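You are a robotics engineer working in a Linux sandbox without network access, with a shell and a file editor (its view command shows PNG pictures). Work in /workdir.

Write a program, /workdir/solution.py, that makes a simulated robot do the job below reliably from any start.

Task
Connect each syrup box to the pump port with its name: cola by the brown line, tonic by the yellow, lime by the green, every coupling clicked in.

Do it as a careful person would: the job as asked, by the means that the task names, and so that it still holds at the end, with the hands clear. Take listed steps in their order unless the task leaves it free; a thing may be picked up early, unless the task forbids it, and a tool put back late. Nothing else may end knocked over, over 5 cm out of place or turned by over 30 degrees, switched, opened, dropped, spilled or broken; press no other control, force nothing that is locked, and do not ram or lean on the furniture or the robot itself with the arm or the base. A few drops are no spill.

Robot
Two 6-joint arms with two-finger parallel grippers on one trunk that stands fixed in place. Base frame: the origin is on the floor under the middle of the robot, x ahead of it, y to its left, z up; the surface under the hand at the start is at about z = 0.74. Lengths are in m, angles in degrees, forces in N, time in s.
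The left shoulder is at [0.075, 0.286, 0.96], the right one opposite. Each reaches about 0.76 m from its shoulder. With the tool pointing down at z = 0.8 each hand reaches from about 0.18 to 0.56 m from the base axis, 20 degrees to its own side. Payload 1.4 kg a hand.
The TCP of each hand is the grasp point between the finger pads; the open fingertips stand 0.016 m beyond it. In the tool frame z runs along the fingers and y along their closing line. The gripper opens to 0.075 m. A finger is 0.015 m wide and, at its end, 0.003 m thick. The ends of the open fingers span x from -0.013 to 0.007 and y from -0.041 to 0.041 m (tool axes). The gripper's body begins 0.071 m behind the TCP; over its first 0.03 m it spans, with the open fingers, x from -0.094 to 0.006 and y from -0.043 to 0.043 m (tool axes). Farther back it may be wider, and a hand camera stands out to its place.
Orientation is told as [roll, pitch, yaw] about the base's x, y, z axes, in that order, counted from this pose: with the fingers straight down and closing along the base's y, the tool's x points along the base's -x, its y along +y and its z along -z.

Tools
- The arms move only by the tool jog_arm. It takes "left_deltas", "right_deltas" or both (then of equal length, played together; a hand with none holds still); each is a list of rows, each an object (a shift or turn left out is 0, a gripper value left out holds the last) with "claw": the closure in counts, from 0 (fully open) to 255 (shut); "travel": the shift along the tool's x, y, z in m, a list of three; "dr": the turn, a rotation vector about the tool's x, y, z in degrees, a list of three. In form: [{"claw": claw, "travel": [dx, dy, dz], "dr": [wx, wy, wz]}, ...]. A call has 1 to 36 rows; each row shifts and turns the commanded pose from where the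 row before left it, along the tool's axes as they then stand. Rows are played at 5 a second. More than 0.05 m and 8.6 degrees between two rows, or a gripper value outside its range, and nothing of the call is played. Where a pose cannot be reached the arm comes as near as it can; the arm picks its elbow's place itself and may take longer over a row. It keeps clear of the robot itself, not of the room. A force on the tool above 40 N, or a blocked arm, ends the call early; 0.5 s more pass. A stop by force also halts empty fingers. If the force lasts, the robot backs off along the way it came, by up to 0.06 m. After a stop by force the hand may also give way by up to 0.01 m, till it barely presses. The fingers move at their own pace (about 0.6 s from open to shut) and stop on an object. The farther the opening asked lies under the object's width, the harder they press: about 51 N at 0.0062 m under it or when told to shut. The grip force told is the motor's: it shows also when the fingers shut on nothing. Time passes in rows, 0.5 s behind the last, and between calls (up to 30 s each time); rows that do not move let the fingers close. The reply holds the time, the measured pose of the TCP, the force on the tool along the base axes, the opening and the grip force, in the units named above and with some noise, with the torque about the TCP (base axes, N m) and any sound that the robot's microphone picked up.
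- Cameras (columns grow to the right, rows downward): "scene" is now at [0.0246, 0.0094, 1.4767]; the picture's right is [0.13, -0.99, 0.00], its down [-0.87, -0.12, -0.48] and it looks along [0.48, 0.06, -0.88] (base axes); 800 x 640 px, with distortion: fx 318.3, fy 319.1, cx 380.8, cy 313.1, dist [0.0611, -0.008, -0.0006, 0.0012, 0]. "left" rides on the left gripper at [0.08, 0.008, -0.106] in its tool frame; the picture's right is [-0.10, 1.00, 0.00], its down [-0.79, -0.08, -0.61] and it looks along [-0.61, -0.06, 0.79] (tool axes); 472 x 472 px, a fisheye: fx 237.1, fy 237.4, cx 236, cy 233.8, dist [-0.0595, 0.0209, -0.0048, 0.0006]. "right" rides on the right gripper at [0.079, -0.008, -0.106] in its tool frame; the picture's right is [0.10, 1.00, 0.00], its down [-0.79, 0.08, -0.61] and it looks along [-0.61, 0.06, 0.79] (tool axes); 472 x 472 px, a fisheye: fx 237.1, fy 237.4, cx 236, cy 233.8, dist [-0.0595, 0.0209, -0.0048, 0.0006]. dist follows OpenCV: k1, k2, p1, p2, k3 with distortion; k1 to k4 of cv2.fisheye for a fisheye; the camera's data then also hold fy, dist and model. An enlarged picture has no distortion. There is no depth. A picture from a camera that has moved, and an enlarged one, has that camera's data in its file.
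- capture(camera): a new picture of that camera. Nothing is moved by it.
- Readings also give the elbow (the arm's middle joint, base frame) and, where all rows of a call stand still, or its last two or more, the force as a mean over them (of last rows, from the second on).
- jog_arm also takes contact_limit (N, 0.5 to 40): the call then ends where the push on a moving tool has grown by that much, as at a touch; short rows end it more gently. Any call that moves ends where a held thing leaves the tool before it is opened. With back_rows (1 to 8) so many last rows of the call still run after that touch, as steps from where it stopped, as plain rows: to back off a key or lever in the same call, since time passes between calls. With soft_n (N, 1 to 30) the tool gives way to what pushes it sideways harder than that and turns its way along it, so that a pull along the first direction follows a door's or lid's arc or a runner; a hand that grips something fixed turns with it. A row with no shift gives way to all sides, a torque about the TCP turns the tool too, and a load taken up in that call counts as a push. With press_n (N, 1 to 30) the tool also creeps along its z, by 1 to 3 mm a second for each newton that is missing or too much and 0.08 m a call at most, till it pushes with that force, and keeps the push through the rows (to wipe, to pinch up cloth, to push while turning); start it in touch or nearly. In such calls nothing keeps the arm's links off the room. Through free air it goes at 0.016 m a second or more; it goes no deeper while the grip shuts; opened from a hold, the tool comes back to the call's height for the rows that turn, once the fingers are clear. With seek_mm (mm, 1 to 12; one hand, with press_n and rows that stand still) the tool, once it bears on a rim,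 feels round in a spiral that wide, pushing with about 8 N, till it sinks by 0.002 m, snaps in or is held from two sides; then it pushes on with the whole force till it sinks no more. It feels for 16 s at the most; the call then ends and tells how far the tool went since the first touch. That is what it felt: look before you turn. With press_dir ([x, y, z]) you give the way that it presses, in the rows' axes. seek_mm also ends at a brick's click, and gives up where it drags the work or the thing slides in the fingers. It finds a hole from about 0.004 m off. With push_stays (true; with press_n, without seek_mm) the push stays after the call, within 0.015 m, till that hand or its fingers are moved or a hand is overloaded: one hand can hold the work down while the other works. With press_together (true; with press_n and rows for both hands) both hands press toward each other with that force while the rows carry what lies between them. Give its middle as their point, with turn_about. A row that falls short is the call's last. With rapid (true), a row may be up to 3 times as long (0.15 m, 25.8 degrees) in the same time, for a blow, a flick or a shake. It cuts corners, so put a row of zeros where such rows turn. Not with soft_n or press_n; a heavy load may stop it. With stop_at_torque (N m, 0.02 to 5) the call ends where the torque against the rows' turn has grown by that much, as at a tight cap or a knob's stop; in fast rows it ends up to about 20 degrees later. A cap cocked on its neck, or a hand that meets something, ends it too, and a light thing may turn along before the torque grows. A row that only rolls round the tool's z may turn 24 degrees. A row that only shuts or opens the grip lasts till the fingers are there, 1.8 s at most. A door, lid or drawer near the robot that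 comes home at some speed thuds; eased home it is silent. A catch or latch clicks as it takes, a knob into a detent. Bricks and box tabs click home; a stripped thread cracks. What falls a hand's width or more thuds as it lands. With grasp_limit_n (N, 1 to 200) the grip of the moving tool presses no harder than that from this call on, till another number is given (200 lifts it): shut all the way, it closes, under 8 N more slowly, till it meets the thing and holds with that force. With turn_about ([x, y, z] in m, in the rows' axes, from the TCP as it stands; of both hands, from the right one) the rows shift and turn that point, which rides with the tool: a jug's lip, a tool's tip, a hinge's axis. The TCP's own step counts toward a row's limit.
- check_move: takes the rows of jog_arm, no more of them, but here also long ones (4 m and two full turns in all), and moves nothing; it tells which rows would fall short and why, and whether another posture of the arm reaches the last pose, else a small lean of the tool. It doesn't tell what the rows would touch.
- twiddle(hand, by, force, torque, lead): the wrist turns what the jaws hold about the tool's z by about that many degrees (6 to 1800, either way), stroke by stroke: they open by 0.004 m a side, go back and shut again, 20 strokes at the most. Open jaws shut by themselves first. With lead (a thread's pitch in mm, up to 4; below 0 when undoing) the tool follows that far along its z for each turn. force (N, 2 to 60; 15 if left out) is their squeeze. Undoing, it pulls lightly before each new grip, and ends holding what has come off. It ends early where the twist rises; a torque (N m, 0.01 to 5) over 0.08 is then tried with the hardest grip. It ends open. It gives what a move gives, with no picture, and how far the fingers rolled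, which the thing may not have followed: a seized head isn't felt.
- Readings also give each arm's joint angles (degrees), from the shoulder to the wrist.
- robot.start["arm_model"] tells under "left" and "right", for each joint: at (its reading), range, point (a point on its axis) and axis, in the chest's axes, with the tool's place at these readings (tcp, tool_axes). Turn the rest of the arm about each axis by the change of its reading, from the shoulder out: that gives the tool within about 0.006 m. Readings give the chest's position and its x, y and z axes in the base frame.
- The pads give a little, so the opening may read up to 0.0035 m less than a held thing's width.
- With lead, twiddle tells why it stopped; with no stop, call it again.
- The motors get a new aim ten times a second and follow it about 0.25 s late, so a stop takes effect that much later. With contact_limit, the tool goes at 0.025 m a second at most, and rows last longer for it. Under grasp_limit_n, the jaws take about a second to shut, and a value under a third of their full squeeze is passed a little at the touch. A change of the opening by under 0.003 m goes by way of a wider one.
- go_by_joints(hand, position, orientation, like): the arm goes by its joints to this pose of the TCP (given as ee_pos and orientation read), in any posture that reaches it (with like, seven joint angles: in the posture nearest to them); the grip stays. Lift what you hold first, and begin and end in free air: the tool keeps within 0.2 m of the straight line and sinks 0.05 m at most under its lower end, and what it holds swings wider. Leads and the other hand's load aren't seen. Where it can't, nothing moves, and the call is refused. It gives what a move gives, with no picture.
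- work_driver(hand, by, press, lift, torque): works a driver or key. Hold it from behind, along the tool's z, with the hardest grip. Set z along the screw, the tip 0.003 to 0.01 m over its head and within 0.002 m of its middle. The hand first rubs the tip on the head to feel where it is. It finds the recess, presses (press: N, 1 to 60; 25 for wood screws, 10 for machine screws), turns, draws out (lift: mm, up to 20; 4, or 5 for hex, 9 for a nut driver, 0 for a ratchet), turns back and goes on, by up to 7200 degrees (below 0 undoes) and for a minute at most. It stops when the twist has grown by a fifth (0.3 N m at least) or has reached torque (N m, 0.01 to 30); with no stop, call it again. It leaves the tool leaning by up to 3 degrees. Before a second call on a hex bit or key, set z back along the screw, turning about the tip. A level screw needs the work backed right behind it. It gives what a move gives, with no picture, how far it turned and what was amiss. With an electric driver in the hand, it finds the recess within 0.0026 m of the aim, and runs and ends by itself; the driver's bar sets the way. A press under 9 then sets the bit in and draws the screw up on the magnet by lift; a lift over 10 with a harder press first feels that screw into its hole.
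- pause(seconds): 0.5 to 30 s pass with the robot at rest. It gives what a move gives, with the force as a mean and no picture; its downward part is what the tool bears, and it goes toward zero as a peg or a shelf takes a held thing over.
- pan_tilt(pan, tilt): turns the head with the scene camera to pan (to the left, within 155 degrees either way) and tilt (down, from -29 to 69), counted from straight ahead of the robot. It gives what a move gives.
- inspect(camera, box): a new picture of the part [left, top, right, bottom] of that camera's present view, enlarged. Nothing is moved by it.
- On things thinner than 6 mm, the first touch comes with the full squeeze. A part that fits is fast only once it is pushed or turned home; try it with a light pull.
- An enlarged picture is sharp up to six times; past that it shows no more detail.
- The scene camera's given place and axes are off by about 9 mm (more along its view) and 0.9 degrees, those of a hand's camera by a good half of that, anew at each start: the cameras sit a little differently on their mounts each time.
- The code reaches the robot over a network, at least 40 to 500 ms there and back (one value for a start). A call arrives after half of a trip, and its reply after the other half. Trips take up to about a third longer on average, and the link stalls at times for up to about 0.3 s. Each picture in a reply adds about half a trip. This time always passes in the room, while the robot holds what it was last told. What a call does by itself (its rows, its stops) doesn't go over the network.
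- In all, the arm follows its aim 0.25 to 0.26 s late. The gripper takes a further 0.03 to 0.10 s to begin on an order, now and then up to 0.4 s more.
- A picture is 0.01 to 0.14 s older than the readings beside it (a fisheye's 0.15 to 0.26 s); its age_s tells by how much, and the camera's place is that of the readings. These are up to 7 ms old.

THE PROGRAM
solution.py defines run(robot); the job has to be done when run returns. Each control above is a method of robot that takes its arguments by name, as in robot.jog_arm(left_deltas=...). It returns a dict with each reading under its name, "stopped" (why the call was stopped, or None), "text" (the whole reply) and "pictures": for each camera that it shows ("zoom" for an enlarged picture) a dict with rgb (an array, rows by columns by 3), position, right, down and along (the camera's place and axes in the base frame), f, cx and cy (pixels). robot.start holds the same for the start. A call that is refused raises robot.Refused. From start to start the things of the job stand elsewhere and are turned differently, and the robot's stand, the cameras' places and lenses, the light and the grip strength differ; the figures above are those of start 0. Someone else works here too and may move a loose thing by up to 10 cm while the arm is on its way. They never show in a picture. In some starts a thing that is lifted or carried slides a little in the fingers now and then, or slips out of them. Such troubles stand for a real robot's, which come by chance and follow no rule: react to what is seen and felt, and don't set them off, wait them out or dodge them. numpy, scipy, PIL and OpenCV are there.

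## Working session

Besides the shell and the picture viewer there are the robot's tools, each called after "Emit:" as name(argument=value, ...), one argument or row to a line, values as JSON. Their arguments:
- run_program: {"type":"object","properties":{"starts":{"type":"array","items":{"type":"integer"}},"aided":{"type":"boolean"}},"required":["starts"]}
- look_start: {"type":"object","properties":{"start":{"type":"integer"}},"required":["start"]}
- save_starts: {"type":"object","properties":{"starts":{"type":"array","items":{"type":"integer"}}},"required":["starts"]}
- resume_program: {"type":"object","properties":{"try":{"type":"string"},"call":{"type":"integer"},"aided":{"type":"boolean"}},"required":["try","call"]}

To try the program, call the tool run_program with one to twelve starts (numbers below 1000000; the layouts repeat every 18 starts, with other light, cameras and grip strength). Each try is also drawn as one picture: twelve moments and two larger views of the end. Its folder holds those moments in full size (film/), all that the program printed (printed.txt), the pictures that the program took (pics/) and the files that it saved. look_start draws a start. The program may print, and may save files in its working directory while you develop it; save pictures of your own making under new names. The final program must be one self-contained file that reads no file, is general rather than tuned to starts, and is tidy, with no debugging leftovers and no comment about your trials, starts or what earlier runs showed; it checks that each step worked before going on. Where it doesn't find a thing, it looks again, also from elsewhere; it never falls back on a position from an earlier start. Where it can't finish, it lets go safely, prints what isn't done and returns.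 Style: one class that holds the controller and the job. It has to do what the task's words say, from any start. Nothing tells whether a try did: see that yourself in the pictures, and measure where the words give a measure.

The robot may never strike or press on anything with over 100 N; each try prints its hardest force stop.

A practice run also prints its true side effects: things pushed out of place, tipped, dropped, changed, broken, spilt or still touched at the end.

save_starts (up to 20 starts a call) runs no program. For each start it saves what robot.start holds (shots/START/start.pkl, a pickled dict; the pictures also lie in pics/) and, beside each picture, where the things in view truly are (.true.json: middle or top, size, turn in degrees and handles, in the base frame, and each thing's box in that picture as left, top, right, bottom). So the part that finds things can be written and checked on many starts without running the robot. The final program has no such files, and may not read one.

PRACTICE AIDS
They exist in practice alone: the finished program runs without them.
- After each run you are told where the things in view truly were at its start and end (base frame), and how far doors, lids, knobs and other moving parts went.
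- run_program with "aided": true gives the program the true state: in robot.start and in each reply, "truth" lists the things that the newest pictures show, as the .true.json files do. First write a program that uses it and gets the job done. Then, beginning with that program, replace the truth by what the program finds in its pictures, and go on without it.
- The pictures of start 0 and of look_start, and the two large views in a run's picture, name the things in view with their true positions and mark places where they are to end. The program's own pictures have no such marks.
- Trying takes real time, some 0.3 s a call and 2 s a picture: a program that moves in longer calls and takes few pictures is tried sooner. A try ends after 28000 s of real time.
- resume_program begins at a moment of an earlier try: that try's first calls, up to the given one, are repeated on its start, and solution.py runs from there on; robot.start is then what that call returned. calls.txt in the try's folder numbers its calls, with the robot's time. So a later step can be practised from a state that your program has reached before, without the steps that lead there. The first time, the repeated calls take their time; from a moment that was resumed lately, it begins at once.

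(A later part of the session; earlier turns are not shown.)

```bash
cd /workdir && cat src/d_job.py | head -520
```

```text
# ---------------------------------------------------------------- the job

class Setback(Exception):
    """A step did not work, so the coupling has to be tried afresh."""


class LineFitter:
    """Controls the arms and connects the lines, one coupling at a time."""

    HEAD_POSES = ((5, 60), (-20, 64), (30, 64), (5, 45))
    PARKING = {"left": (0.27, 0.46, 0.99), "right": (0.27, -0.42, 0.99)}
    READY = {"left": (0.29, 0.2, 0.94), "right": (0.29, -0.2, 0.94)}
    CARRY_HEIGHT = 0.87
    TRIES_PER_ROUND = (7, 4, 3)

    def __init__(self, robot):
        self.robot, self.reply = robot, robot.start
        self.arms = {hand: self.describe_arm(hand) for hand in HANDS}
        self.arm = self.arms["left"]
        self.head, self.head_picture = None, None
        self.ports, self.plugged = {}, set()
        self.overview, self.lines = None, {}
        # The poses of the tool at which a coupling was not got hold of, and the ports and hands of failed plugging.
        self.failed_grips, self.failed_plugs = [], []
        # The coupling at work: where it lay, its pose in the hand, its port as that hand sees it, whether it clicked.
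        self.lying, self.held, self.port, self.snapped = None, None, None, False

    def describe_arm(self, hand):
        start = self.robot.start
        tool = pose(start[hand + "_ee_pos"], turn(*start[hand + "_orientation"]) @ FINGERS_DOWN)
        chain, lens = arm_chain(start, hand), start["pictures"][hand]
        seed = solve_joints(chain, tool_pose(self.READY[hand], 20), np.radians(start[hand + "_joint angles"])[JOINTS])
        return SimpleNamespace(hand=hand, chain=chain, seed=seed, aim=tool, lens=lens, lags=np.radians(FRICTION_LAGS),
                               mount=inverse(tool) @ camera_pose(lens), mount_error=None, shift=np.zeros(3))

    def ask(self, control, **arguments):
        try:
            return getattr(self.robot, control)(**arguments)
        except self.robot.Refused as refusal:
            raise Setback(f"{control} was refused: {refusal}") from refusal

    # ------------------------------------------------------------ moving the arm at work

    def tool(self):
        return pose(self.reply[self.arm.hand + "_ee_pos"], turn(*self.reply[self.arm.hand + "_orientation"]) @ FINGERS_DOWN)

    def width(self):
        return self.reply[self.arm.hand + "_width"]

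    def joints(self, goal):
        joints = solve_joints(self.arm.chain, goal, self.arm.seed)
        if joints is None:
            raise Setback("a pose was out of reach")
        return joints

    def command(self, joints):
        """The tool's pose at joint angles, kept inside their ranges."""
        low, high = self.arm.chain.limits.T
        return forward(self.arm.chain, np.clip(joints, low + 0.035, high - 0.035))[0]

    def play(self, poses, width=None, step=0.04, rest=1):
        """Commands the poses in turn, and the opening if one is given."""
        arm, path = self.arm, [self.arm.aim]
        for start, goal in itertools.pairwise([arm.aim, *poses]):
            way = offset(start, goal)
            count = int(np.ceil(max(np.linalg.norm(way[:3]) / step, np.degrees(np.linalg.norm(way[3:])) / 7.5, 1)))
            path += [self.command(self.joints(nudged(start, way * (k + 1) / count))) for k in range(count)]
        path += rest * path[-1:]
        for first in range(0, len(path) - 1, 36):
            part = path[first:first + 37]
            rows = rows_along(part)
            if width is not None:
                rows[0]["claw"] = int(round(255 * (1 - width / FULL_OPENING)))
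            self.reply = self.ask("jog_arm", **{arm.hand + "_deltas": rows})
            arm.aim, self.snapped = part[-1], self.snapped or "snap" in self.reply["text"]
            if self.reply["stopped"] or "out of reach" in self.reply["text"]:
                arm.aim = self.tool()
                raise Setback(self.reply["stopped"] or "a pose was out of reach")

    def lag(self, change):
        """How far each joint's command has to lead it, for a change of its angle."""
        backward, onward = self.arm.lags
        return (backward + onward + np.clip(change / np.radians(0.3), -1, 1) * (onward - backward)) / 2

    def reach(self, goal, via=(), width=None, step=0.012, in_free_air=True):
        """Brings the tool itself to goal, allowing for the joints' friction and sag, and learns these anew."""
        before, wanted = self.joints(via[-1] if via else self.tool()), self.joints(goal)
        self.play([*via, self.command(wanted + self.lag(wanted - before))], width, step)
        if in_free_air:
            after, usual = self.joints(self.tool()), np.radians(FRICTION_LAGS)
            lead, moved = self.joints(self.arm.aim) - after, np.abs(after - before) > np.radians(2.5 if via else 0.8)
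            surprise = lead - np.where(moved, self.lag(after - before), np.clip(lead, *self.arm.lags))
            onward = np.where(moved, after > before, surprise > 0)
            lags = self.arm.lags + np.clip(surprise, -0.025, 0.025) * np.where([~onward, onward], 0.7, 0.35)
            self.arm.lags = np.clip(lags, usual - 0.03, usual + 0.03)

    def park(self):
        """Lifts the hand clear and takes it, close by the trunk, out of the head camera's way."""
        tool, parking = self.tool(), tool_pose(self.PARKING[self.arm.hand])
        if tool[2, 3] < 0.89:
            with contextlib.suppress(Setback):
                self.play([pose([min(0.0, 0.4 - tool[0, 3]) / 2, 0, 0.92 - tool[2, 3]]) @ self.arm.aim], rest=0)
        if abs(tool[1, 3]) < 0.3:
            with contextlib.suppress(Setback):
                self.play([tool_pose(self.READY[self.arm.hand])], rest=0)
        like = np.insert(np.degrees(self.joints(parking)), 2, 0).tolist()
        try:
            self.reply = self.ask("go_by_joints", hand=self.arm.hand, position=parking[:3, 3].tolist(), orientation=[0, 0, 0], like=like)
            self.arm.aim = self.tool() if self.reply["stopped"] else parking
        except Setback:
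            with contextlib.suppress(Setback):
                self.play([parking])

    # ------------------------------------------------------------ looking

    def look_down(self, head, x_range, y_range):
        """An enlarged picture of a part of the table, taken with the head at a pan and tilt."""
        if head != self.head:
            self.reply = self.ask("pan_tilt", pan=head[0], tilt=head[1])
            self.head, self.head_picture = head, self.ask("capture", camera="scene")["pictures"]["scene"]
        picture = self.head_picture
        corners = apply(inverse(camera_pose(picture)), list(itertools.product(x_range, y_range, (TABLE, TABLE + 0.06))))
        pixels = np.clip(project(picture, corners), 0, picture["rgb"].shape[1::-1])
        return self.ask("inspect", camera="scene", box=[int(v) for v in (*pixels.min(axis=0), *pixels.max(axis=0))])["pictures"]["zoom"]

    def look_ahead(self, point, half_size):
        """An enlarged picture from the hand around a point of the tool's frame, and the camera's pose."""
        error = np.eye(4) if self.arm.mount_error is None else self.arm.mount_error
        column, row = project(self.arm.lens, apply(inverse(self.arm.mount) @ error, point))[0]
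        box = np.clip([column - half_size, row - half_size, column + half_size, row + half_size], 0, self.arm.lens["rgb"].shape[0])
        picture = self.ask("inspect", camera=self.arm.hand, box=[int(v) for v in box])["pictures"]["zoom"]
        return picture, self.tool() @ inverse(self.tool() @ error) @ camera_pose(picture)

    def calibrate(self):
        """Learns from the open fingers where the hand's camera truly sits."""
        self.play([tool_pose(self.READY[self.arm.hand])], 0.06, rest=2)
        picture, camera = self.look_ahead(FINGER_CORNER, 90)
        expected = inverse(camera) @ self.tool()
        seen, score, found = find_fingers(picture, expected, self.width())
        if score > 0.45 and found > 0.4:
            self.arm.mount_error = inverse(expected) @ seen

    def note_port(self, key, port):
        """Notes where a port now stands. The pump's other ports go with it."""
        if key[0] == "pump" and key in self.ports:
            motion = port @ inverse(self.ports[key])
            self.ports.update({other: motion @ place for other, place in self.ports.items() if other[0] == "pump"})
        self.ports[key] = port

    def survey(self, wanted):
        """Finds the free ports and reads their names, from one place after another till the wanted ones show."""
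        free = set()
        for head in self.HEAD_POSES:
            found = [port for y_range in ((-0.05, 0.48), (-0.36, 0.14)) for port in find_ports(self.look_down(head, (0.42, 0.68), y_range))]
            seen = {(kind, name): port for fit, kind, name, port in sorted(found, key=lambda port: port[0]) if fit > 0.7}
            for kind in BODIES:
                row = [key for key in seen if key[0] == kind and key not in self.plugged]
                if len(row) > (1 if kind == "pump" else 2):
                    ports = lined_up([seen[key] for key in row])
                else:
                    ports = [pose(seen[key][:3, 3], self.ports.get(key, seen[key])[:3, :3]) for key in row]
                for key, port in zip(row, ports):
                    self.note_port(key, port)
            free |= set(seen)
            if free >= set(wanted):
                break
        return free

    def solids(self):
        return [solid for key, port in self.ports.items() for solid in port_solids(key[0], port, key in self.plugged)]

    def partner(self, key):
        return next(kind for kind in BODIES if kind != key[0]), key[1]

    def look_over(self, head):
        self.overview = self.look_down(head, (0.17, 0.66), (-0.45, 0.55))
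        self.lines = line_images(self.overview, self.solids())

    def loose_ends(self, name, least):
        """The poses of the couplings of a line that the last look over the table showed in front of the ports."""
        limit = max(port[0, 3] for port in self.ports.values()) + 0.04
        return [end for score, end in find_couplings(self.overview, self.lines[LINES[name]]) if score > least and end[0, 3] < limit]

    def loose_end(self, key):
        """The pose of the coupling on the table that belongs in a port."""
        port, partner = self.ports[key], self.ports[self.partner(key)]
        wanted = 1 if self.partner(key) in self.plugged else 2

        def detour(coupling):
            return np.linalg.norm((coupling - port)[:2, 3]) - np.linalg.norm((coupling - partner)[:2, 3])

        for head, least in zip(self.HEAD_POSES, (0.6, 0.55, 0.45, 0.35)):
            self.look_over(head)
            ends = self.loose_ends(key[1], least)[:wanted]
            if len(ends) == wanted or ends and detour(ends[0]) < 0:
                return min(ends, key=detour)
        raise Setback("the coupling was not to be seen")

    # ------------------------------------------------------------ taking up and laying down

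    def margin(self, arm, goal, rise=0.0):
        """By how many degrees all joints stay inside their ranges at a pose of the tool, and so much above it."""
        margins = []
        for height in {0.0, rise}:
            joints = solve_joints(arm.chain, pose([0, 0, height]) @ goal, arm.seed)
            if joints is None:
                return -180
            margins += [*(joints - arm.chain.limits[:, 0]), *(arm.chain.limits[:, 1] - joints), joints[ELBOW] - LEAST_BEND]
        return np.degrees(min(margins))

    def clutter(self, points, colours=LINES.values()):
        """The share of the points at which a line lies."""
        return np.max([values_at(self.overview, self.lines[colour], points) for colour in colours], axis=0).mean()

    def passable(self, arm, tool):
        """Whether an arm gets down to a pose, with some room to spare, without meeting the robot itself."""
        path = [arm.aim, tool_pose(self.READY[arm.hand])] + [pose([-0.012, 0, height]) @ tool for height in (0.12, 0.06, 0)]
        return "short by" not in self.ask("check_move", **{arm.hand + "_deltas": rows_along(path)})["text"]

    def likeness(self, tool):
        """How much a pose of the tool is like those at which the fingers failed to take a coupling."""
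        steps = [offset(tool, other) for other in self.failed_grips]
        return sum(2 + max(0.0, 1 - np.linalg.norm(step[3:]) / 0.35) for step in steps if np.linalg.norm(step[:3]) < 0.025)

    def choose_grip(self, coupling, key):
        """The arm and grip to take a coupling with; its plugs tells whether it will do for the port."""
        port, solids, choices = self.ports[key], self.solids(), []
        for grip in all_grips():
            grip.room = room_for_hand(coupling @ grip.tool, grip.width, solids)
            if grip.room > -0.003:
                cost = grip.cost + 20 * (not grip.plugs) + grip.shyness * self.clutter(apply(coupling, grip.swept)) \
                    + 200 * max(0.008 - grip.room, 0) + 40 * (grip.room < 0.002) + 4 * self.likeness(coupling @ grip.tool)
                for hand in HANDS:
                    stretch = sum(abs(place[1, 3] - self.READY[hand][1]) for place in (coupling, port))
                    choices.append((cost + 3.5 * stretch + self.failed_plugs.count((key, hand)), hand, grip))
        for _, hand, grip in sorted(choices, key=lambda choice: choice[0]):
            arm, tool, seated = self.arms[hand], coupling @ grip.tool, port @ pose([-BODY_LENGTH / 2, 0, 0]) @ inverse(grip.held)
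            if self.margin(arm, tool, 0.145) > 6 and (not grip.plugs or self.margin(arm, seated, 0.03) > 12) and self.passable(arm, tool):
                return arm, grip
        raise Setback("the coupling lay out of reach")

    def locate(self, colour, coupling, window):
        """Sees from the hand where exactly a coupling lies."""
        picture, camera = self.look_ahead(apply(inverse(self.tool()), coupling[:3, 3]), 50 + 600 * window)
        seen, score, found = find_lying_coupling(picture, colour, inverse(camera) @ coupling, window)
        if score < 0.33 or found < 0.35:
            raise Setback("the coupling was not where it had been seen")
        return camera @ seen

    def pick(self, colour, coupling, grip):
        """Takes a coupling from the table, looking at it again and again on the way down."""
        self.failed_grips.append(coupling @ grip.tool)
        if self.arm.mount_error is None:
            self.calibrate()
        self.arm.lags = np.radians(FRICTION_LAGS)
        above = pose([-0.02 * (grip.room < 0.03), 0, 0.1]) @ coupling @ grip.tool
        self.reach(above, [tool_pose(self.READY[self.arm.hand]), pose([0, 0, 0.045]) @ above], grip.width, step=0.04)
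        seen = self.locate(colour, coupling, 0.04)
        self.arm.shift = np.clip((seen - coupling)[:3, 3], -0.02, 0.02)
        for height in (0.055, 0.022, 0, 0, 0):
            self.reach(pose([0, 0, height]) @ seen @ grip.tool)
            seen = self.locate(colour, seen, 0.008)
            miss = apply(inverse(seen) @ self.tool(), FINGER_CORNER) - apply(grip.tool, FINGER_CORNER)
            if (np.abs(miss) < [0.0025, 0.004, 0.0018]).all() or not height and miss[2] > 0.013:
                break
        if (np.abs(miss) > [0.005, 0.01, 0.0055]).any():
            raise Setback("the fingers did not get round the coupling")
        self.lying, self.held, self.port = seen, grip.held @ pose(-miss * [1, 0, 1]), None
        self.play([], 0, rest=6)
        self.check_grip(HOSE_READINGS if grip.by_hose else BODY_READINGS)
        self.failed_grips.pop()

    def check_grip(self, widths=BODY_READINGS):
        if not widths[0] < self.width() < widths[1]:
            raise Setback("the fingers did not hold the coupling squarely")

    def lift(self):
        """The poses that raise the held coupling, first drawing it out from under whatever is over it."""
        coupling = self.tool() @ self.held
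        over = apply(pose(-self.arm.shift) @ coupling, list(itertools.product((0, 0.016, NOSE_TIP), (-0.009, 0.009), (0.02, 0.04))))
        ways = np.outer((0, 0.015, 0.025, 0.035), -coupling[:3, 0] * [1, 1, 0] - [0.5, 0, 0])
        back = next((way for way in ways if clearance(over + way, self.solids()) > 0.008), ways[-1])
        rise = self.CARRY_HEIGHT - coupling[2, 3]
        return [pose(back + [0, 0, height]) @ self.arm.aim for height in (min(rise, 0.008), rise)]

    def lay(self, coupling):
        """Puts the held coupling down at a pose."""
        tool = coupling @ inverse(self.held)
        via = self.lift() + [pose([0, 0, self.CARRY_HEIGHT - coupling[2, 3]]) @ tool]
        self.reach(pose([0, 0, 0.001]) @ tool, via, step=0.025, in_free_air=False)
        self.let_go()

    def let_go(self):
        self.held = None
        with contextlib.suppress(Setback):
            self.play([], max(self.width(), BODY_WIDTH) + 0.012, rest=3)
            self.play([pose([0, 0, 0.04]) @ self.arm.aim @ pose([0, 0, -0.02])], step=0.02, rest=0)

    def better_place(self, key, eagerness):
        """A free place in reach for the held coupling; the more eagerness, the more it nears and faces its port."""
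        port, solids = self.ports[key], self.solids()
        side = np.sign(self.ports[self.partner(key)][1, 3] - port[1, 3])
        away = (90 - side * (heading(self.lying) - heading(port))) % 360 - 90
        others = [colour for name, colour in LINES.items() if name != key[1]]
        outline = np.array(list(itertools.product(np.arange(-0.03, 0.031, 0.005), np.arange(-0.025, 0.026, 0.005), [0])))
        target, places = apply(port, [-0.13, 0, 0]), []
        for angle, x, y in itertools.product(np.linspace(np.clip(away, -45, 45), away, 5), *2 * [np.arange(-0.08, 0.081, 0.01)]):
            place = pose(self.lying[:3, 3] + [x, y, 0], turn(yaw=heading(port) - side * angle))
            unshifted = pose(-self.arm.shift) @ place
            cost = eagerness * (abs(angle) / 10 + 10 * np.linalg.norm((place[:3, 3] - target)[:2])) + abs(angle - away) / 50 + 5 * np.hypot(x, y)
            places.append((cost + 20 * self.clutter(apply(unshifted, outline), others), place, unshifted))
        for _, place, unshifted in sorted(places, key=lambda choice: choice[0]):
            room = min(room_for_hand(unshifted @ make_grip().tool, 0.035, solids), clearance(apply(unshifted, outline), solids))
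            if room > 0.022 and self.margin(self.arm, place @ inverse(self.held), 0.125) > 0:
                return place
        return self.lying

    # ------------------------------------------------------------ plugging in

    def before(self, gap, aside=0.0, rise=0.0):
        """The tool's pose that holds the coupling's nose at a gap in front of the port."""
        return self.port @ pose([-gap - NOSE_TIP, aside, rise]) @ inverse(self.held)

    def nose(self):
        """Where the tip of the held coupling is, in the port's frame."""
        return apply(inverse(self.port) @ self.tool() @ self.held, [NOSE_TIP, 0, 0])

    def see_held(self, colour):
        """Sees how the coupling lies in the fingers. Gives the picture and the camera's pose."""
        self.check_grip()
        picture, camera = self.look_ahead(FINGER_CORNER - [0.018, 0, 0], 48)
        for window in (0.004, 0.01):
            seen, score, found = find_held_coupling(picture, colour, inverse(camera) @ self.tool() @ self.held, window)
            if score > 0.4 and found > 0.45:
                self.held = inverse(self.tool()) @ camera @ seen
                if apply(inverse(self.held), FINGER_CORNER)[0] > -0.002:
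                    raise Setback("the coupling had slid back in the fingers")
                return picture, camera
        raise Setback("the coupling was not to be seen in the fingers")

    def unhidden(self, picture, camera):
        tool = inverse(camera) @ self.tool()
        return clear_of_hand(picture, tool @ pose([0, self.held[1, 3], 0]), BODY_WIDTH, tool @ self.held)

    def see_station(self, key):
        """Finds the port from all that the hand sees of it and its neighbours. Tells whether it did."""
        spacing, row = BODIES[key[0]].spacing, {}
        for other, port in self.ports.items():
            x, y, _ = apply(inverse(self.ports[key]), port[:3, 3])
            if other[0] == key[0] and np.hypot(x, y - spacing * round(y / spacing)) < 0.012:
                row[other] = spacing * round(y / spacing)
        places, free = np.array(list(row.values())), [y for other, y in row.items() if other not in self.plugged]
        picture, camera = self.look_ahead(apply(inverse(self.tool()) @ self.port, [0, places.mean() / 2, 0]), 110)
        seen, score, found = find_station(picture, key[0], places, free, inverse(camera) @ self.port, self.unhidden(picture, camera))
        if score < 0.38 or found < 0.45 or abs(offset(self.port, camera @ seen)[1]) > 0.038:
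            return False
        self.port = camera @ seen
        return True

    def find_port(self, key):
        """Carries the coupling to its port and looks down at that from beside it."""
        via, side = self.lift(), np.sign(self.ports[self.partner(key)][1, 3] - self.ports[key][1, 3])
        for gap, aside in ((0.025, 0.035), (0.025, -0.035), (0.05, 0.045), (0.06, -0.04)):
            lookout = self.before(gap, side * aside, self.CARRY_HEIGHT - self.port[2, 3])
            if self.margin(self.arm, lookout) > 5:
                self.reach(lookout, via, step=0.035)
                self.check_grip()
                via = []
                if self.see_station(key):
                    return
        raise Setback("the port was not where it had been seen")

    def advance(self, key, gap, aside=0.0, rise=0.0):
        """Brings the nose to a gap before the port, which seems to drift as far as the hand is turned otherwise than it reads."""
        way, twist = (self.before(gap, aside, rise) - self.tool())[:3, 3], self.port[:3, :3] @ self.ports[key][:3, :3].T
        self.port = pose(way - twist @ way) @ self.port
        self.reach(self.before(gap, aside, rise), step=np.clip(np.linalg.norm(way) / 4, 0.006, 0.018), in_free_air=gap > 0)

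    def see_hole(self, key, known):
        """Finds the hole between the fingers, beyond the held coupling. Tells whether it did."""
        picture, camera = self.see_held(LINES[key[1]])
        seen, score, found = find_hole(picture, inverse(camera) @ self.port, self.unhidden(picture, camera), known)
        if score < 0.5 or found < 0.5:
            return False
        self.port = camera @ seen
        return True

    def line_up(self, key):
        """Brings the nose close before the hole, always from farther off, and so low that the hole still shows."""
        known, aside, asides = False, 0.0, itertools.cycle((0.009, -0.009, 0.0))
        for allowed in np.linspace(0.0035, 0.007, 5):
            self.advance(key, 0.03, aside, -0.003)
            if not known and not self.see_hole(key, known):
                aside = next(asides)
                continue
            self.advance(key, 0.016, 0, -0.003)
            known, aside = self.see_hole(key, known=True), 0.0
            if known and np.hypot(*self.nose()[1:] - [0, -0.002]) < allowed:
                return
        raise Setback("the nose could not be brought before the hole")

    def enter(self, key, rise):
        """Sets the nose into the hole with a light push, and aims anew where that shows it beside the hole."""
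        aim = np.array([0.0, rise])
        for _ in range(3):
            self.line_up(key)
            for gap in (0.006, 0.004, 0.004):
                self.advance(key, gap, *aim)
                self.see_hole(key, known=True)
                if np.hypot(*self.nose()[1:] - aim) < 0.003:
                    break
            self.advance(key, -0.005, *aim)
            self.bear(range(1, 9), 0.012)
            if self.nose()[0] > 0.005 or not self.see_hole(key, known=True) or np.hypot(*self.nose()[1:]) < 0.0035:
                return
            aim -= 0.5 * self.nose()[1:]

    def bear(self, forces, step, ahead=0.0, lean=np.eye(3)):
        """Pushes the coupling along the port's axis with each of the forces in turn, by commanding poses beyond it."""
        start = self.port @ pose([self.nose()[0] + ahead, 0, 0], lean)
        joints, farther = (self.joints(start @ pose([way - NOSE_TIP, 0, 0]) @ inverse(self.held)) for way in (0, 0.01))
        tool, jacobian = forward(self.arm.chain, joints)
        lever = start[:3, 3] - tool[:3, 3]
        give = jacobian.T @ np.r_[start[:3, 0], np.cross(lever, start[:3, 0])] / STIFFNESS
        with contextlib.suppress(Setback):
            self.play([self.command(joints + self.lag((farther - joints) * np.sign(force)) + force * give) for force in forces], step=step)
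        self.check_grip()

    def push_home(self):
        """Pushes till the coupling clicks, following what slides away and leaning a little each way if need be."""
        for force, pitch, yaw in ((26, 0, 0), (31, 0, 0), (31, 0, 0), (31, 0, 3), (31, 0, -3), (31, 3, 0), (31, -3, 0)):
            if self.snapped:
                break
            self.bear(force * np.array([0.4, 0.55, 0.7, 0.85, 1, 1, 0.7, 0.45, 0.2]), 0.045, 0.005, turn(0, pitch, yaw))
            depth, aside, _ = self.nose()
            if depth > NOSE_LENGTH + 0.003:
                self.port = self.port @ pose([depth - NOSE_LENGTH, aside, 0], turn(yaw=-np.degrees(aside / 0.12)))
            if depth < 0.003 and force > 26:
                break

    def draw_out(self, limit):
        """Pulls at the coupling with a force that grows to a limit. Tells whether it came out."""
        for force in range(0, limit + 1, 3):
            self.bear([-force], 0.02)
            if self.nose()[0] < -0.001:
                self.reach(self.before(0.025), in_free_air=False)
                return True
        self.bear([0], 0.03)
        return False

    def plug(self, key):
        """Pushes the held coupling into its port till it clicks and withstands a pull."""
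        self.port = pose(self.arm.shift) @ self.ports[key]
        for rise in (0.0005, 0.003, -0.002):
            self.find_port(key)
            self.snapped = False
            self.enter(key, rise)
            stood = self.port
            self.push_home()
            self.note_port(key, self.ports[key] @ inverse(stood) @ self.port)
            if not self.draw_out(6 if self.snapped else 15):
                if not self.snapped:
                    raise Setback("the coupling stuck")
                self.plugged.add(key)
                return self.let_go()
        raise Setback("the coupling did not click in")

    # ------------------------------------------------------------ the whole job

    def attempt(self, key):
        self.survey([key])
        coupling = self.loose_end(key)
        self.arm, grip = self.choose_grip(coupling, key)
        self.pick(LINES[key[1]], coupling, grip)
        if grip.plugs:
            self.failed_plugs.append((key, self.arm.hand))
            self.plug(key)
        else:
            self.lay(self.better_place(key, 0 if grip.by_hose else 1))

    def clear_away(self):
        """Puts down what the hand still holds and parks it."""
        with contextlib.suppress(Setback):
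            if self.held is not None and self.width() > HOSE_READINGS[0] and (self.tool() @ self.held)[2, 3] > self.lying[2, 3] + 0.015:
                if self.port is None or (np.abs(self.nose() - [0.02, 0, 0]) > [0.025, 0.015, 0.015]).any() or self.draw_out(15):
                    self.lay(self.lying)
        if self.held is not None:
            self.let_go()
        self.park()

    def connect(self, key, tries):
        for _ in range(tries):
            try:
                self.attempt(key)
            except Setback as setback:
                print(f"{key[1]} {key[0]}: {setback}")
            self.clear_away()
            if key in self.plugged:
                return

    def order(self):
        """The free ports, from where the boxes and the pump meet outward, so that no line comes to bar a free port."""
        def rank(key):
            middle = np.mean([port[1, 3] for (kind, _), port in self.ports.items() if kind != key[0]])
            return sum(abs(port[1, 3] - middle) < abs(self.ports[key][1, 3] - middle) for (kind, _), port in self.ports.items() if kind == key[0])

        keys = [key for key in self.ports if key not in self.plugged and self.partner(key) in self.ports]
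        return sorted(keys, key=lambda key: (rank(key) > 1, key[0] == "box", rank(key)))

    def check_work(self):
        """Counts a port as open again where its hole shows and its line has a loose end too many."""
        for key in self.plugged & self.survey(set(PORTS) - set(self.ports)):
            self.look_over(self.HEAD_POSES[0])
            if len(self.loose_ends(key[1], 0.6)) > (self.partner(key) not in self.plugged):
                self.plugged.remove(key)

    def run(self):
        for self.arm in self.arms.values():
```

```bash
cd /workdir && sed -n 520,540p src/d_job.py; cat src/e_dev.py; cat build.sh; cat runs/024_start189/log.txt | cut -c1-220
```

```text
        for self.arm in self.arms.values():
            with contextlib.suppress(Setback):
                self.play([tool_pose(self.PARKING[self.arm.hand])], rest=0)
        try:
            self.survey(PORTS)
            for tries in self.TRIES_PER_ROUND:
                for key in self.order():
                    self.connect(key, tries)
                self.check_work()
                if self.plugged == set(PORTS):
                    return print("All three lines are connected and every coupling has clicked in.")
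        except Setback as setback:
            print(setback)
        for kind, name in sorted(set(PORTS) - self.plugged):
            print(f"Not done: the {LINES[name]} line is not connected to the {name} {kind} port.")


def run(robot):
    LineFitter(robot).run()


# ---- development logging
import pickle, time, traceback
np.set_printoptions(precision=3, suppress=True, linewidth=200)
LOG = open('log.txt', 'w'); REC = []; CUR = [None]
def log(*a): print(*a, file=LOG, flush=True)
def mm(v): return (np.asarray(v) * [1e3, 1e3, 1e3, 57.3, 57.3, 57.3][:len(v)]).round(1)
def ang(f): return Rotation.from_matrix(f[:3, :3]).as_euler('xyz', degrees=True).round(1)
def packed(a):
    if isinstance(a, dict) and 'rgb' in a: return {**a, 'rgb': cv2.imencode('.png', a['rgb'])[1], 'packed': True}
    return a
def wrap_vision(name, show, keep=lambda a: a):
    f = globals()[name]
    def g(*a):
        t0 = time.process_time(); r = f(*a); m = CUR[0]
        REC.append(dict(fn=name, args=[packed(x) for x in keep(a)], out=r, t=m.reply['t'], key=getattr(m, 'key', None), tool=m.tool(), width=m.width(), held=m.held, hand=m.arm.hand))
        log(f'  #{len(REC)-1} {name}', show(a, r), '%.1fs' % (time.process_time() - t0)); return r
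    globals()[name] = g
wrap_vision('find_fingers', lambda a, r: (mm(offset(a[1], r[0])), np.round(r[1:], 2)))
wrap_vision('find_lying_coupling', lambda a, r: (a[3], mm(offset(a[2], r[0])), np.round(r[1:], 2)))
wrap_vision('find_held_coupling', lambda a, r: (a[3], mm(offset(a[2], r[0])), np.round(r[1:], 2)))
wrap_vision('find_hole', lambda a, r: (a[3], mm(offset(a[1], r[0])[:3]), np.round(r[1:], 2)))
wrap_vision('find_station', lambda a, r: (mm(offset(a[4], r[0])), np.round(r[1:], 2)))
wrap_vision('find_ports', lambda a, r: [(k[0] + n[0], round(float(f), 2), p[:2, 3].round(3).tolist()) for f, k, n, p in r if f > .55])
wrap_vision('find_couplings', lambda a, r: [(round(float(s), 2), p[:2, 3].round(3).tolist(), int(heading(p))) for s, p in r[:3]], lambda a: a[:1])
class Dev(LineFitter):
    def play(self, poses, width=None, step=0.04, rest=1):
        try: return super().play(poses, width, step, rest)
        finally:
            extra = [l for l in self.reply['text'].split('\n') if not l.startswith(('left_', 'right_', 't:', 'chest', 'head', 'stops so')) and 'joints allow' not in l]
            if extra: log('   !', self.reply['t'], extra)
            if width == 0: log('  grip', self.width(), self.reply[self.arm.hand + '_finger_force'])
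    def reach(self, goal, *a, **k):
        q0 = self.joints(self.tool()); super().reach(goal, *a, **k); q = self.joints(self.tool())
        log('    reach err', mm((self.tool() - goal)[:3, 3]), 'miss', np.degrees(self.joints(goal) - q).round(1), 'lag', np.degrees(self.arm.lags.mean(0) - np.radians(FRICTION_LAGS).mean(0)).round(1), 't', self.reply['t'])
    def bear(self, forces, *a):
        try: super().bear(forces, *a)
        finally:
            c = inverse(self.port) @ self.tool() @ self.held
            log('    bear', round(float(max(forces, key=abs))), 'tip', mm(apply(c, [NOSE_TIP, 0, 0])), ang(c), 'F', np.round(self.reply[self.arm.hand + '_wrist_force']))
    def see_hole(self, key, known):
        r = super().see_hole(key, known); log('    corner', mm(apply(inverse(self.held), FINGER_CORNER)), 'nose', mm(self.nose()), r); return r
    def choose_grip(self, coupling, port):
        t0 = time.process_time(); arm, g = super().choose_grip(coupling, port)
        log('  grip choice', arm.hand, 'rpy', ang(g.tool @ pose(rotation=FINGERS_DOWN)), 'w %.3f' % g.width, 'at', mm(apply(g.tool, FINGER_CORNER)), g.plugs, 'room %.0f' % (1e3 * g.room), 'clutter %.2f' % self.clutter(apply(coupling, g.swept)), 'margin %.0f' % self.margin(arm, coupling @ g.tool), '%.1fs' % (time.process_time() - t0)); return arm, g
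    def attempt(self, key):
        if getattr(self, 'most', 99) <= getattr(self, 'count', 0): raise SystemExit
        self.key = key; log('==', key, 't', self.reply['t']); self.count = getattr(self, 'count', 0) + 1
        if self.count > 18: raise RuntimeError('too many attempts')
        try: super().attempt(key)
        except Setback as e: log('  SETBACK', e, 't', self.reply['t']); raise
        if key in self.plugged: log('  SNAP')
    def lay(self, c): log('  lay', c[:3, 3], heading(c)); super().lay(c)
def run(robot):
    m = CUR[0] = globals().get('resumed', Dev)(robot)
    try: m.run()
    except SystemExit: pass
    except Exception: log(traceback.format_exc()); print(traceback.format_exc()[-600:])
    finally: pickle.dump(REC, open('rec.pkl', 'wb')); print('attempts', getattr(m, 'count', 0), 'plugged', len(m.plugged), 't', m.reply['t'])
#!/bin/sh
cd /workdir; cat src/a_geom.py > solution.py; printf '\n\n' >> solution.py; cat src/b_vis.py src/c_scene.py src/d_job.py >> solution.py
[ "$1" = final ] || cat src/e_dev.py >> solution.py
python3 -m py_compile solution.py; rm -rf __pycache__
  #0 find_ports [('bC', 0.89, [0.485, 0.398]), ('bT', 0.92, [0.485, 0.294]), ('bL', 0.91, [0.485, 0.189])] 1.2s
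  #1 find_ports [('pT', 0.91, [0.469, -0.085])] 0.8s
== ('box', 'LIME') t 234.9
  #2 find_ports [('bC', 0.89, [0.485, 0.398]), ('bT', 0.92, [0.485, 0.294]), ('bL', 0.91, [0.485, 0.189])] 1.1s
  #3 find_ports [('pT', 0.91, [0.469, -0.085])] 0.7s
  #4 find_couplings [(0.85, [0.397, 0.425], 72), (0.3, [0.289, -0.506], -18), (0.23, [0.313, 0.199], 114)] 0.3s
  grip choice left rpy [  0. -30.   0.] w 0.034 at [-9.   0.   1.5] True room 38 clutter 0.27 margin 50 2.3s
    reach err [-3.  -9.9  3.3] miss [-0.6  1.4 -0.6 -0.7  2.3  2.9] lag [-0.1  0.7 -0.3 -0.3  0.8  0.8] t 251.4
  #5 find_lying_coupling (0.04, array([13.1,  5.7, -9.5,  1.7, -0.8, -6.8]), array([0.65, 0.91], dtype=float32)) 2.5s
    reach err [-0.5 -2.1  0.7] miss [-0.1  0.5 -0.4  0.4  0.7  1.3] lag [-0.2  1.  -0.5 -0.2  1.1  1.3] t 257.0
  #6 find_lying_coupling (0.008, array([-1.1, -2. ,  0.5,  2.1, -0.2,  0.5]), array([0.63, 0.86])) 0.5s
    reach err [-0.4 -2.6 -0.6] miss [-0.4  0.1 -0.4  0.5  0.1  1.2] lag [-0.4  1.  -0.7  0.1  1.2  1.7] t 260.1
  #7 find_lying_coupling (0.008, array([-1.6, -3.7,  1.4, -0.1,  0.4, -0.3]), array([0.58, 0.85])) 0.6s
    reach err [ 0.5 -0.5  2.3] miss [-0.   0.5 -0.2  0.   0.3  0.5] lag [-0.4  1.3 -0.7  0.1  1.2  1.7] t 263.0
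  #8 find_lying_coupling (0.008, array([-0. , -1.3,  0.8, -0.3,  0.1,  0.9]), array([0.53, 0.86])) 0.6s
  grip 0.0164 50.0
    reach err [-17.2   0.7  11.1] miss [-0.6  5.1 -3.5 -0.5  0.6 -0.6] lag [-0.7  1.7 -1.4 -0.2  1.5  1.4] t 271.1
  #9 find_station (array([ 5.6, -4.3,  5.5,  2.2,  1.4, -5. ]), array([0.59, 0.84], dtype=float32)) 1.0s
    reach err [-4.5 -2.2  3.8] miss [-0.6  1.4 -1.2  0.1 -0.2 -0.1] lag [-1.   1.7 -1.6 -0.1  1.4  1.4] t 275.5
  #10 find_held_coupling (0.004, array([ 3.2, -0.5, -0.4, -2. ,  0. , -1.3]), array([0.58, 0.87])) 0.6s
  #11 find_hole (False, array([ 9.8,  1.7, -4.9]), array([0.74, 1.  ], dtype=float32)) 0.0s
    corner [-12.4   0.1   3.4] nose [-40.8  -5.6   5.6] True
    reach err [-4.7  0.4  3.7] miss [-0.3  1.6 -1.6  0.5 -0.2  0.2] lag [-1.2  1.7 -1.7  0.2  1.3  1.4] t 278.8
  #12 find_held_coupling (0.004, array([-2.1,  1. , -0.6, -0.3,  0.5,  0.1]), array([0.57, 0.85])) 0.7s
  #13 find_hole (True, array([-0.6,  0.3, -0.4]), array([0.78, 1.  ], dtype=float32)) 0.1s
    corner [-10.3  -0.9   3.9] nose [-22.1   0.6   0.5] True
    reach err [-4.   0.3  4.3] miss [-0.2  1.4 -1.1 -0.1 -0.1 -0.1] lag [-1.2  1.7 -1.7  0.1  1.3  1.4] t 281.9
  #14 find_held_coupling (0.004, array([ 0.4, -0.2,  0.4,  0. , -0.2, -0. ]), array([0.57, 0.86])) 0.6s
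  #15 find_hole (True, array([0. , 2.7, 8. ]), array([0.35, 0.35], dtype=float32)) 0.0s
    corner [-10.7  -0.7   3.5] nose [-9.6 -0.2  5.3] False
    reach err [-4.7  0.9  4.5] miss [ 0.   1.6 -1.3  0.   0.2  0.1] lag [-1.2  1.7 -1.7  0.1  1.3  1.4] t 284.8
  #16 find_held_coupling (0.004, array([-0.3, -0.6, -1.1, -0. ,  0.2,  0.2]), array([0.56, 0.85])) 0.6s
  #17 find_hole (True, array([0. , 3.1, 8.1]), array([0.34, 0.38], dtype=float32)) 0.0s
    corner [-10.5  -0.1   4.6] nose [-9.  -0.   3.8] False
    reach err [-4.5 -0.3  2.8] miss [-0.2  1.1 -0.9 -0.3 -0.  -0.2] lag [-1.2  1.7 -1.7  0.1  1.3  1.3] t 287.8
  #18 find_held_coupling (0.004, array([ 0.1,  0.1,  1.1, -0. , -0.3, -0. ]), array([0.54, 0.85])) 0.6s
  #19 find_hole (True, array([0. , 4. , 7.8]), array([0.34, 0.36], dtype=float32)) 0.0s
    corner [-10.6  -0.2   3.6] nose [-8.5 -0.5  4.4] False
    reach err [-7.6  0.3  2. ] miss [-0.2  1.5 -1.8  0.1  0.2  0. ] lag [-1.2  1.7 -1.7  0.1  1.3  1.3] t 290.5
    bear 8 tip [ 0.2 -0.8  4.2] [-0.3 -0.5 -0.3] F [-6.  0. -2.]
  #20 find_held_coupling (0.004, array([ 0.2, -0.2, -0.2, -0. ,  0.1,  0.2]), array([0.55, 0.85])) 0.6s
  #21 find_hole (True, array([0. , 2.7, 7.1]), array([0.29, 0.03], dtype=float32)) 0.0s
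    corner [-10.8  -0.    3.7] nose [ 0.5 -0.9  4. ] False
   ! 298.4 ['heard: snap']
    bear 26 tip [12.9 -1.   2.8] [-1.2 -2.3  0.6] F [-4.  0. -0.]
    bear 0 tip [11.1 -1.8  1.9] [-1.  -1.3  0.4] F [ 2. -0. -6.]
    bear -3 tip [10.1 -3.8  2. ] [-1.  -1.1  0.2] F [ 6. -1. -5.]
    bear -6 tip [ 7.6 -3.9  0.9] [-1.  -0.6  0. ] F [ 8. -1. -2.]
    bear 0 tip [10.4 -3.2  2.4] [-1.  -1.2  0.3] F [ 4.  1. -5.]
  SNAP
== ('box', 'TONIC') t 313.2
  #22 find_ports [('bC', 0.89, [0.485, 0.398]), ('bT', 0.92, [0.485, 0.294])] 1.0s
  #23 find_ports [('pT', 0.91, [0.469, -0.085])] 0.7s
  #24 find_couplings [(1.01, [0.336, -0.103], -84), (0.98, [0.331, 0.424], 72), (0.46, [0.598, 0.619], 12)] 0.5s
  grip choice left rpy [  0. -30.  -8.] w 0.037 at [-8.9  1.3 -4. ] True room 89 clutter 0.00 margin 30 1.9s
    reach err [-1.3 -3.4 -2.2] miss [-0.2 -0.4  0.1 -0.5  0.7  0.4] lag [ 0.  -0.2  0.  -0.3  0.   0. ] t 325.0
  #25 find_lying_coupling (0.04, array([ 9.9,  6.5, -8.3,  1.2, -1.3, -0.3]), array([0.66, 0.83], dtype=float32)) 2.2s
    reach err [1.5 0.5 1. ] miss [ 0.1  0.   0.3 -0.1  0.3  0.2] lag [ 0.1 -0.2  0.2 -0.3  0.1  0.1] t 330.2
  #26 find_lying_coupling (0.008, array([-0.2, -1.9, -0.8,  2.6, -0. ,  0.9]), array([0.58, 0.89])) 0.6s
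    reach err [0.3 0.8 0.9] miss [ 0.3  0.3 -0.1  0.2  0.4  0.2] lag [ 0.2 -0.   0.2 -0.2  0.3  0.2] t 333.3
  #27 find_lying_coupling (0.008, array([-1.5, -3.4,  1.4,  0.2,  0.2, -0.4]), array([0.56, 0.86])) 0.6s
    reach err [3.3 0.6 1.2] miss [-0.3  0.1  0.   0.6 -0.4 -0.3] lag [0.1 0.  0.2 0.1 0.1 0. ] t 336.3
  #28 find_lying_coupling (0.008, array([ 0.4, -0.9,  0.4, -0.2,  0.3, -0.3]), array([0.51, 0.82])) 0.7s
  grip 0.0166 49.6
    reach err [-3.8  1.9 -4. ] miss [ 0.1 -0.  -0.7  0.1 -0.4 -0.1] lag [ 0.1 -0.  -0.2  0.2 -0.1 -0. ] t 344.2
  #29 find_station (array([12.2, -1.2,  0.8,  2.3,  2. , -4.2]), array([0.58, 0.78], dtype=float32)) 1.3s
    reach err [-1.7 -0.6 -0.7] miss [-0.  -0.1  0.1 -0.5  0.1  0. ] lag [ 0.1 -0.  -0.2 -0.1 -0.  -0. ] t 348.9
  #30 find_held_coupling (0.004, array([1.4, 0.2, 1.2, 0.4, 0.9, 0.3]), array([0.6 , 0.73])) 0.7s
  #31 find_hole (False, array([ 3. , -0. , -2.5]), array([0.83, 1.  ], dtype=float32)) 0.0s
    corner [-8.9 -0.2 -4.4] nose [-33.4  -0.5  -0.9] True
    reach err [ 1.6 -0.   1.1] miss [-0.  -0.   0.3 -0.2  0.   0.2] lag [ 0.1 -0.   0.  -0.2 -0.  -0. ] t 352.6
  #32 find_held_coupling (0.004, array([-1. , -0. , -0.2, -0. ,  0.2, -0. ]), array([0.63, 0.74])) 0.7s
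  #33 find_hole (True, array([-0.5,  0.1,  0.2]), array([0.77, 1.  ], dtype=float32)) 0.1s
    corner [-7.9 -0.2 -4.2] nose [-14.9  -0.1  -2.3] True
    reach err [ 1.5 -0.2  1.9] miss [-0.1  0.3 -0.1  0.3 -0.1  0.1] lag [ 0.1  0.1 -0.  -0.  -0.  -0. ] t 355.5
  #34 find_held_coupling (0.004, array([-1. , -0.4, -1. , -0.1,  0.3, -0.1]), array([0.62, 0.71])) 0.6s
  #35 find_hole (True, array([-0. , -2.1,  7.6]), array([0.33, 0.21], dtype=float32)) 0.1s
    corner [-6.8  0.2 -3.2] nose [-5.5 -0.5  1.6] False
    reach err [-5.2 -0.6 -0.1] miss [-0.1  0.3 -0.1 -1.4 -0.1  0. ] lag [ 0.1  0.1 -0.  -0.  -0.  -0. ] t 358.4
    bear 8 tip [ 6.3 -1.6  1.2] [ 0.1 -0.3 -0.4] F [-5.  1. -3.]
   ! 363.6 ['heard: snap', 'stopped in row 7 (left hand): the arm was blocked; the commanded pose is now the measured one']
    bear 26 tip [13.  -1.4  1.5] [-0.1 -0.6  0. ] F [-2. -0.  1.]
    bear 0 tip [11.3  0.   0. ] [-0.2 -0.3  0.2] F [-4. -1. -0.]
    bear -3 tip [10.5  0.6 -0.1] [-0.2 -0.1  0.3] F [ 2. -1.  0.]
    bear -6 tip [ 9.3  0.3 -0.9] [-0.1  0.1  0.1] F [ 6. -1.  1.]
    bear 0 tip [11.3  0.2  0.1] [-0.1 -0.3  0. ] F [ 0.  1. -2.]
  SNAP
```

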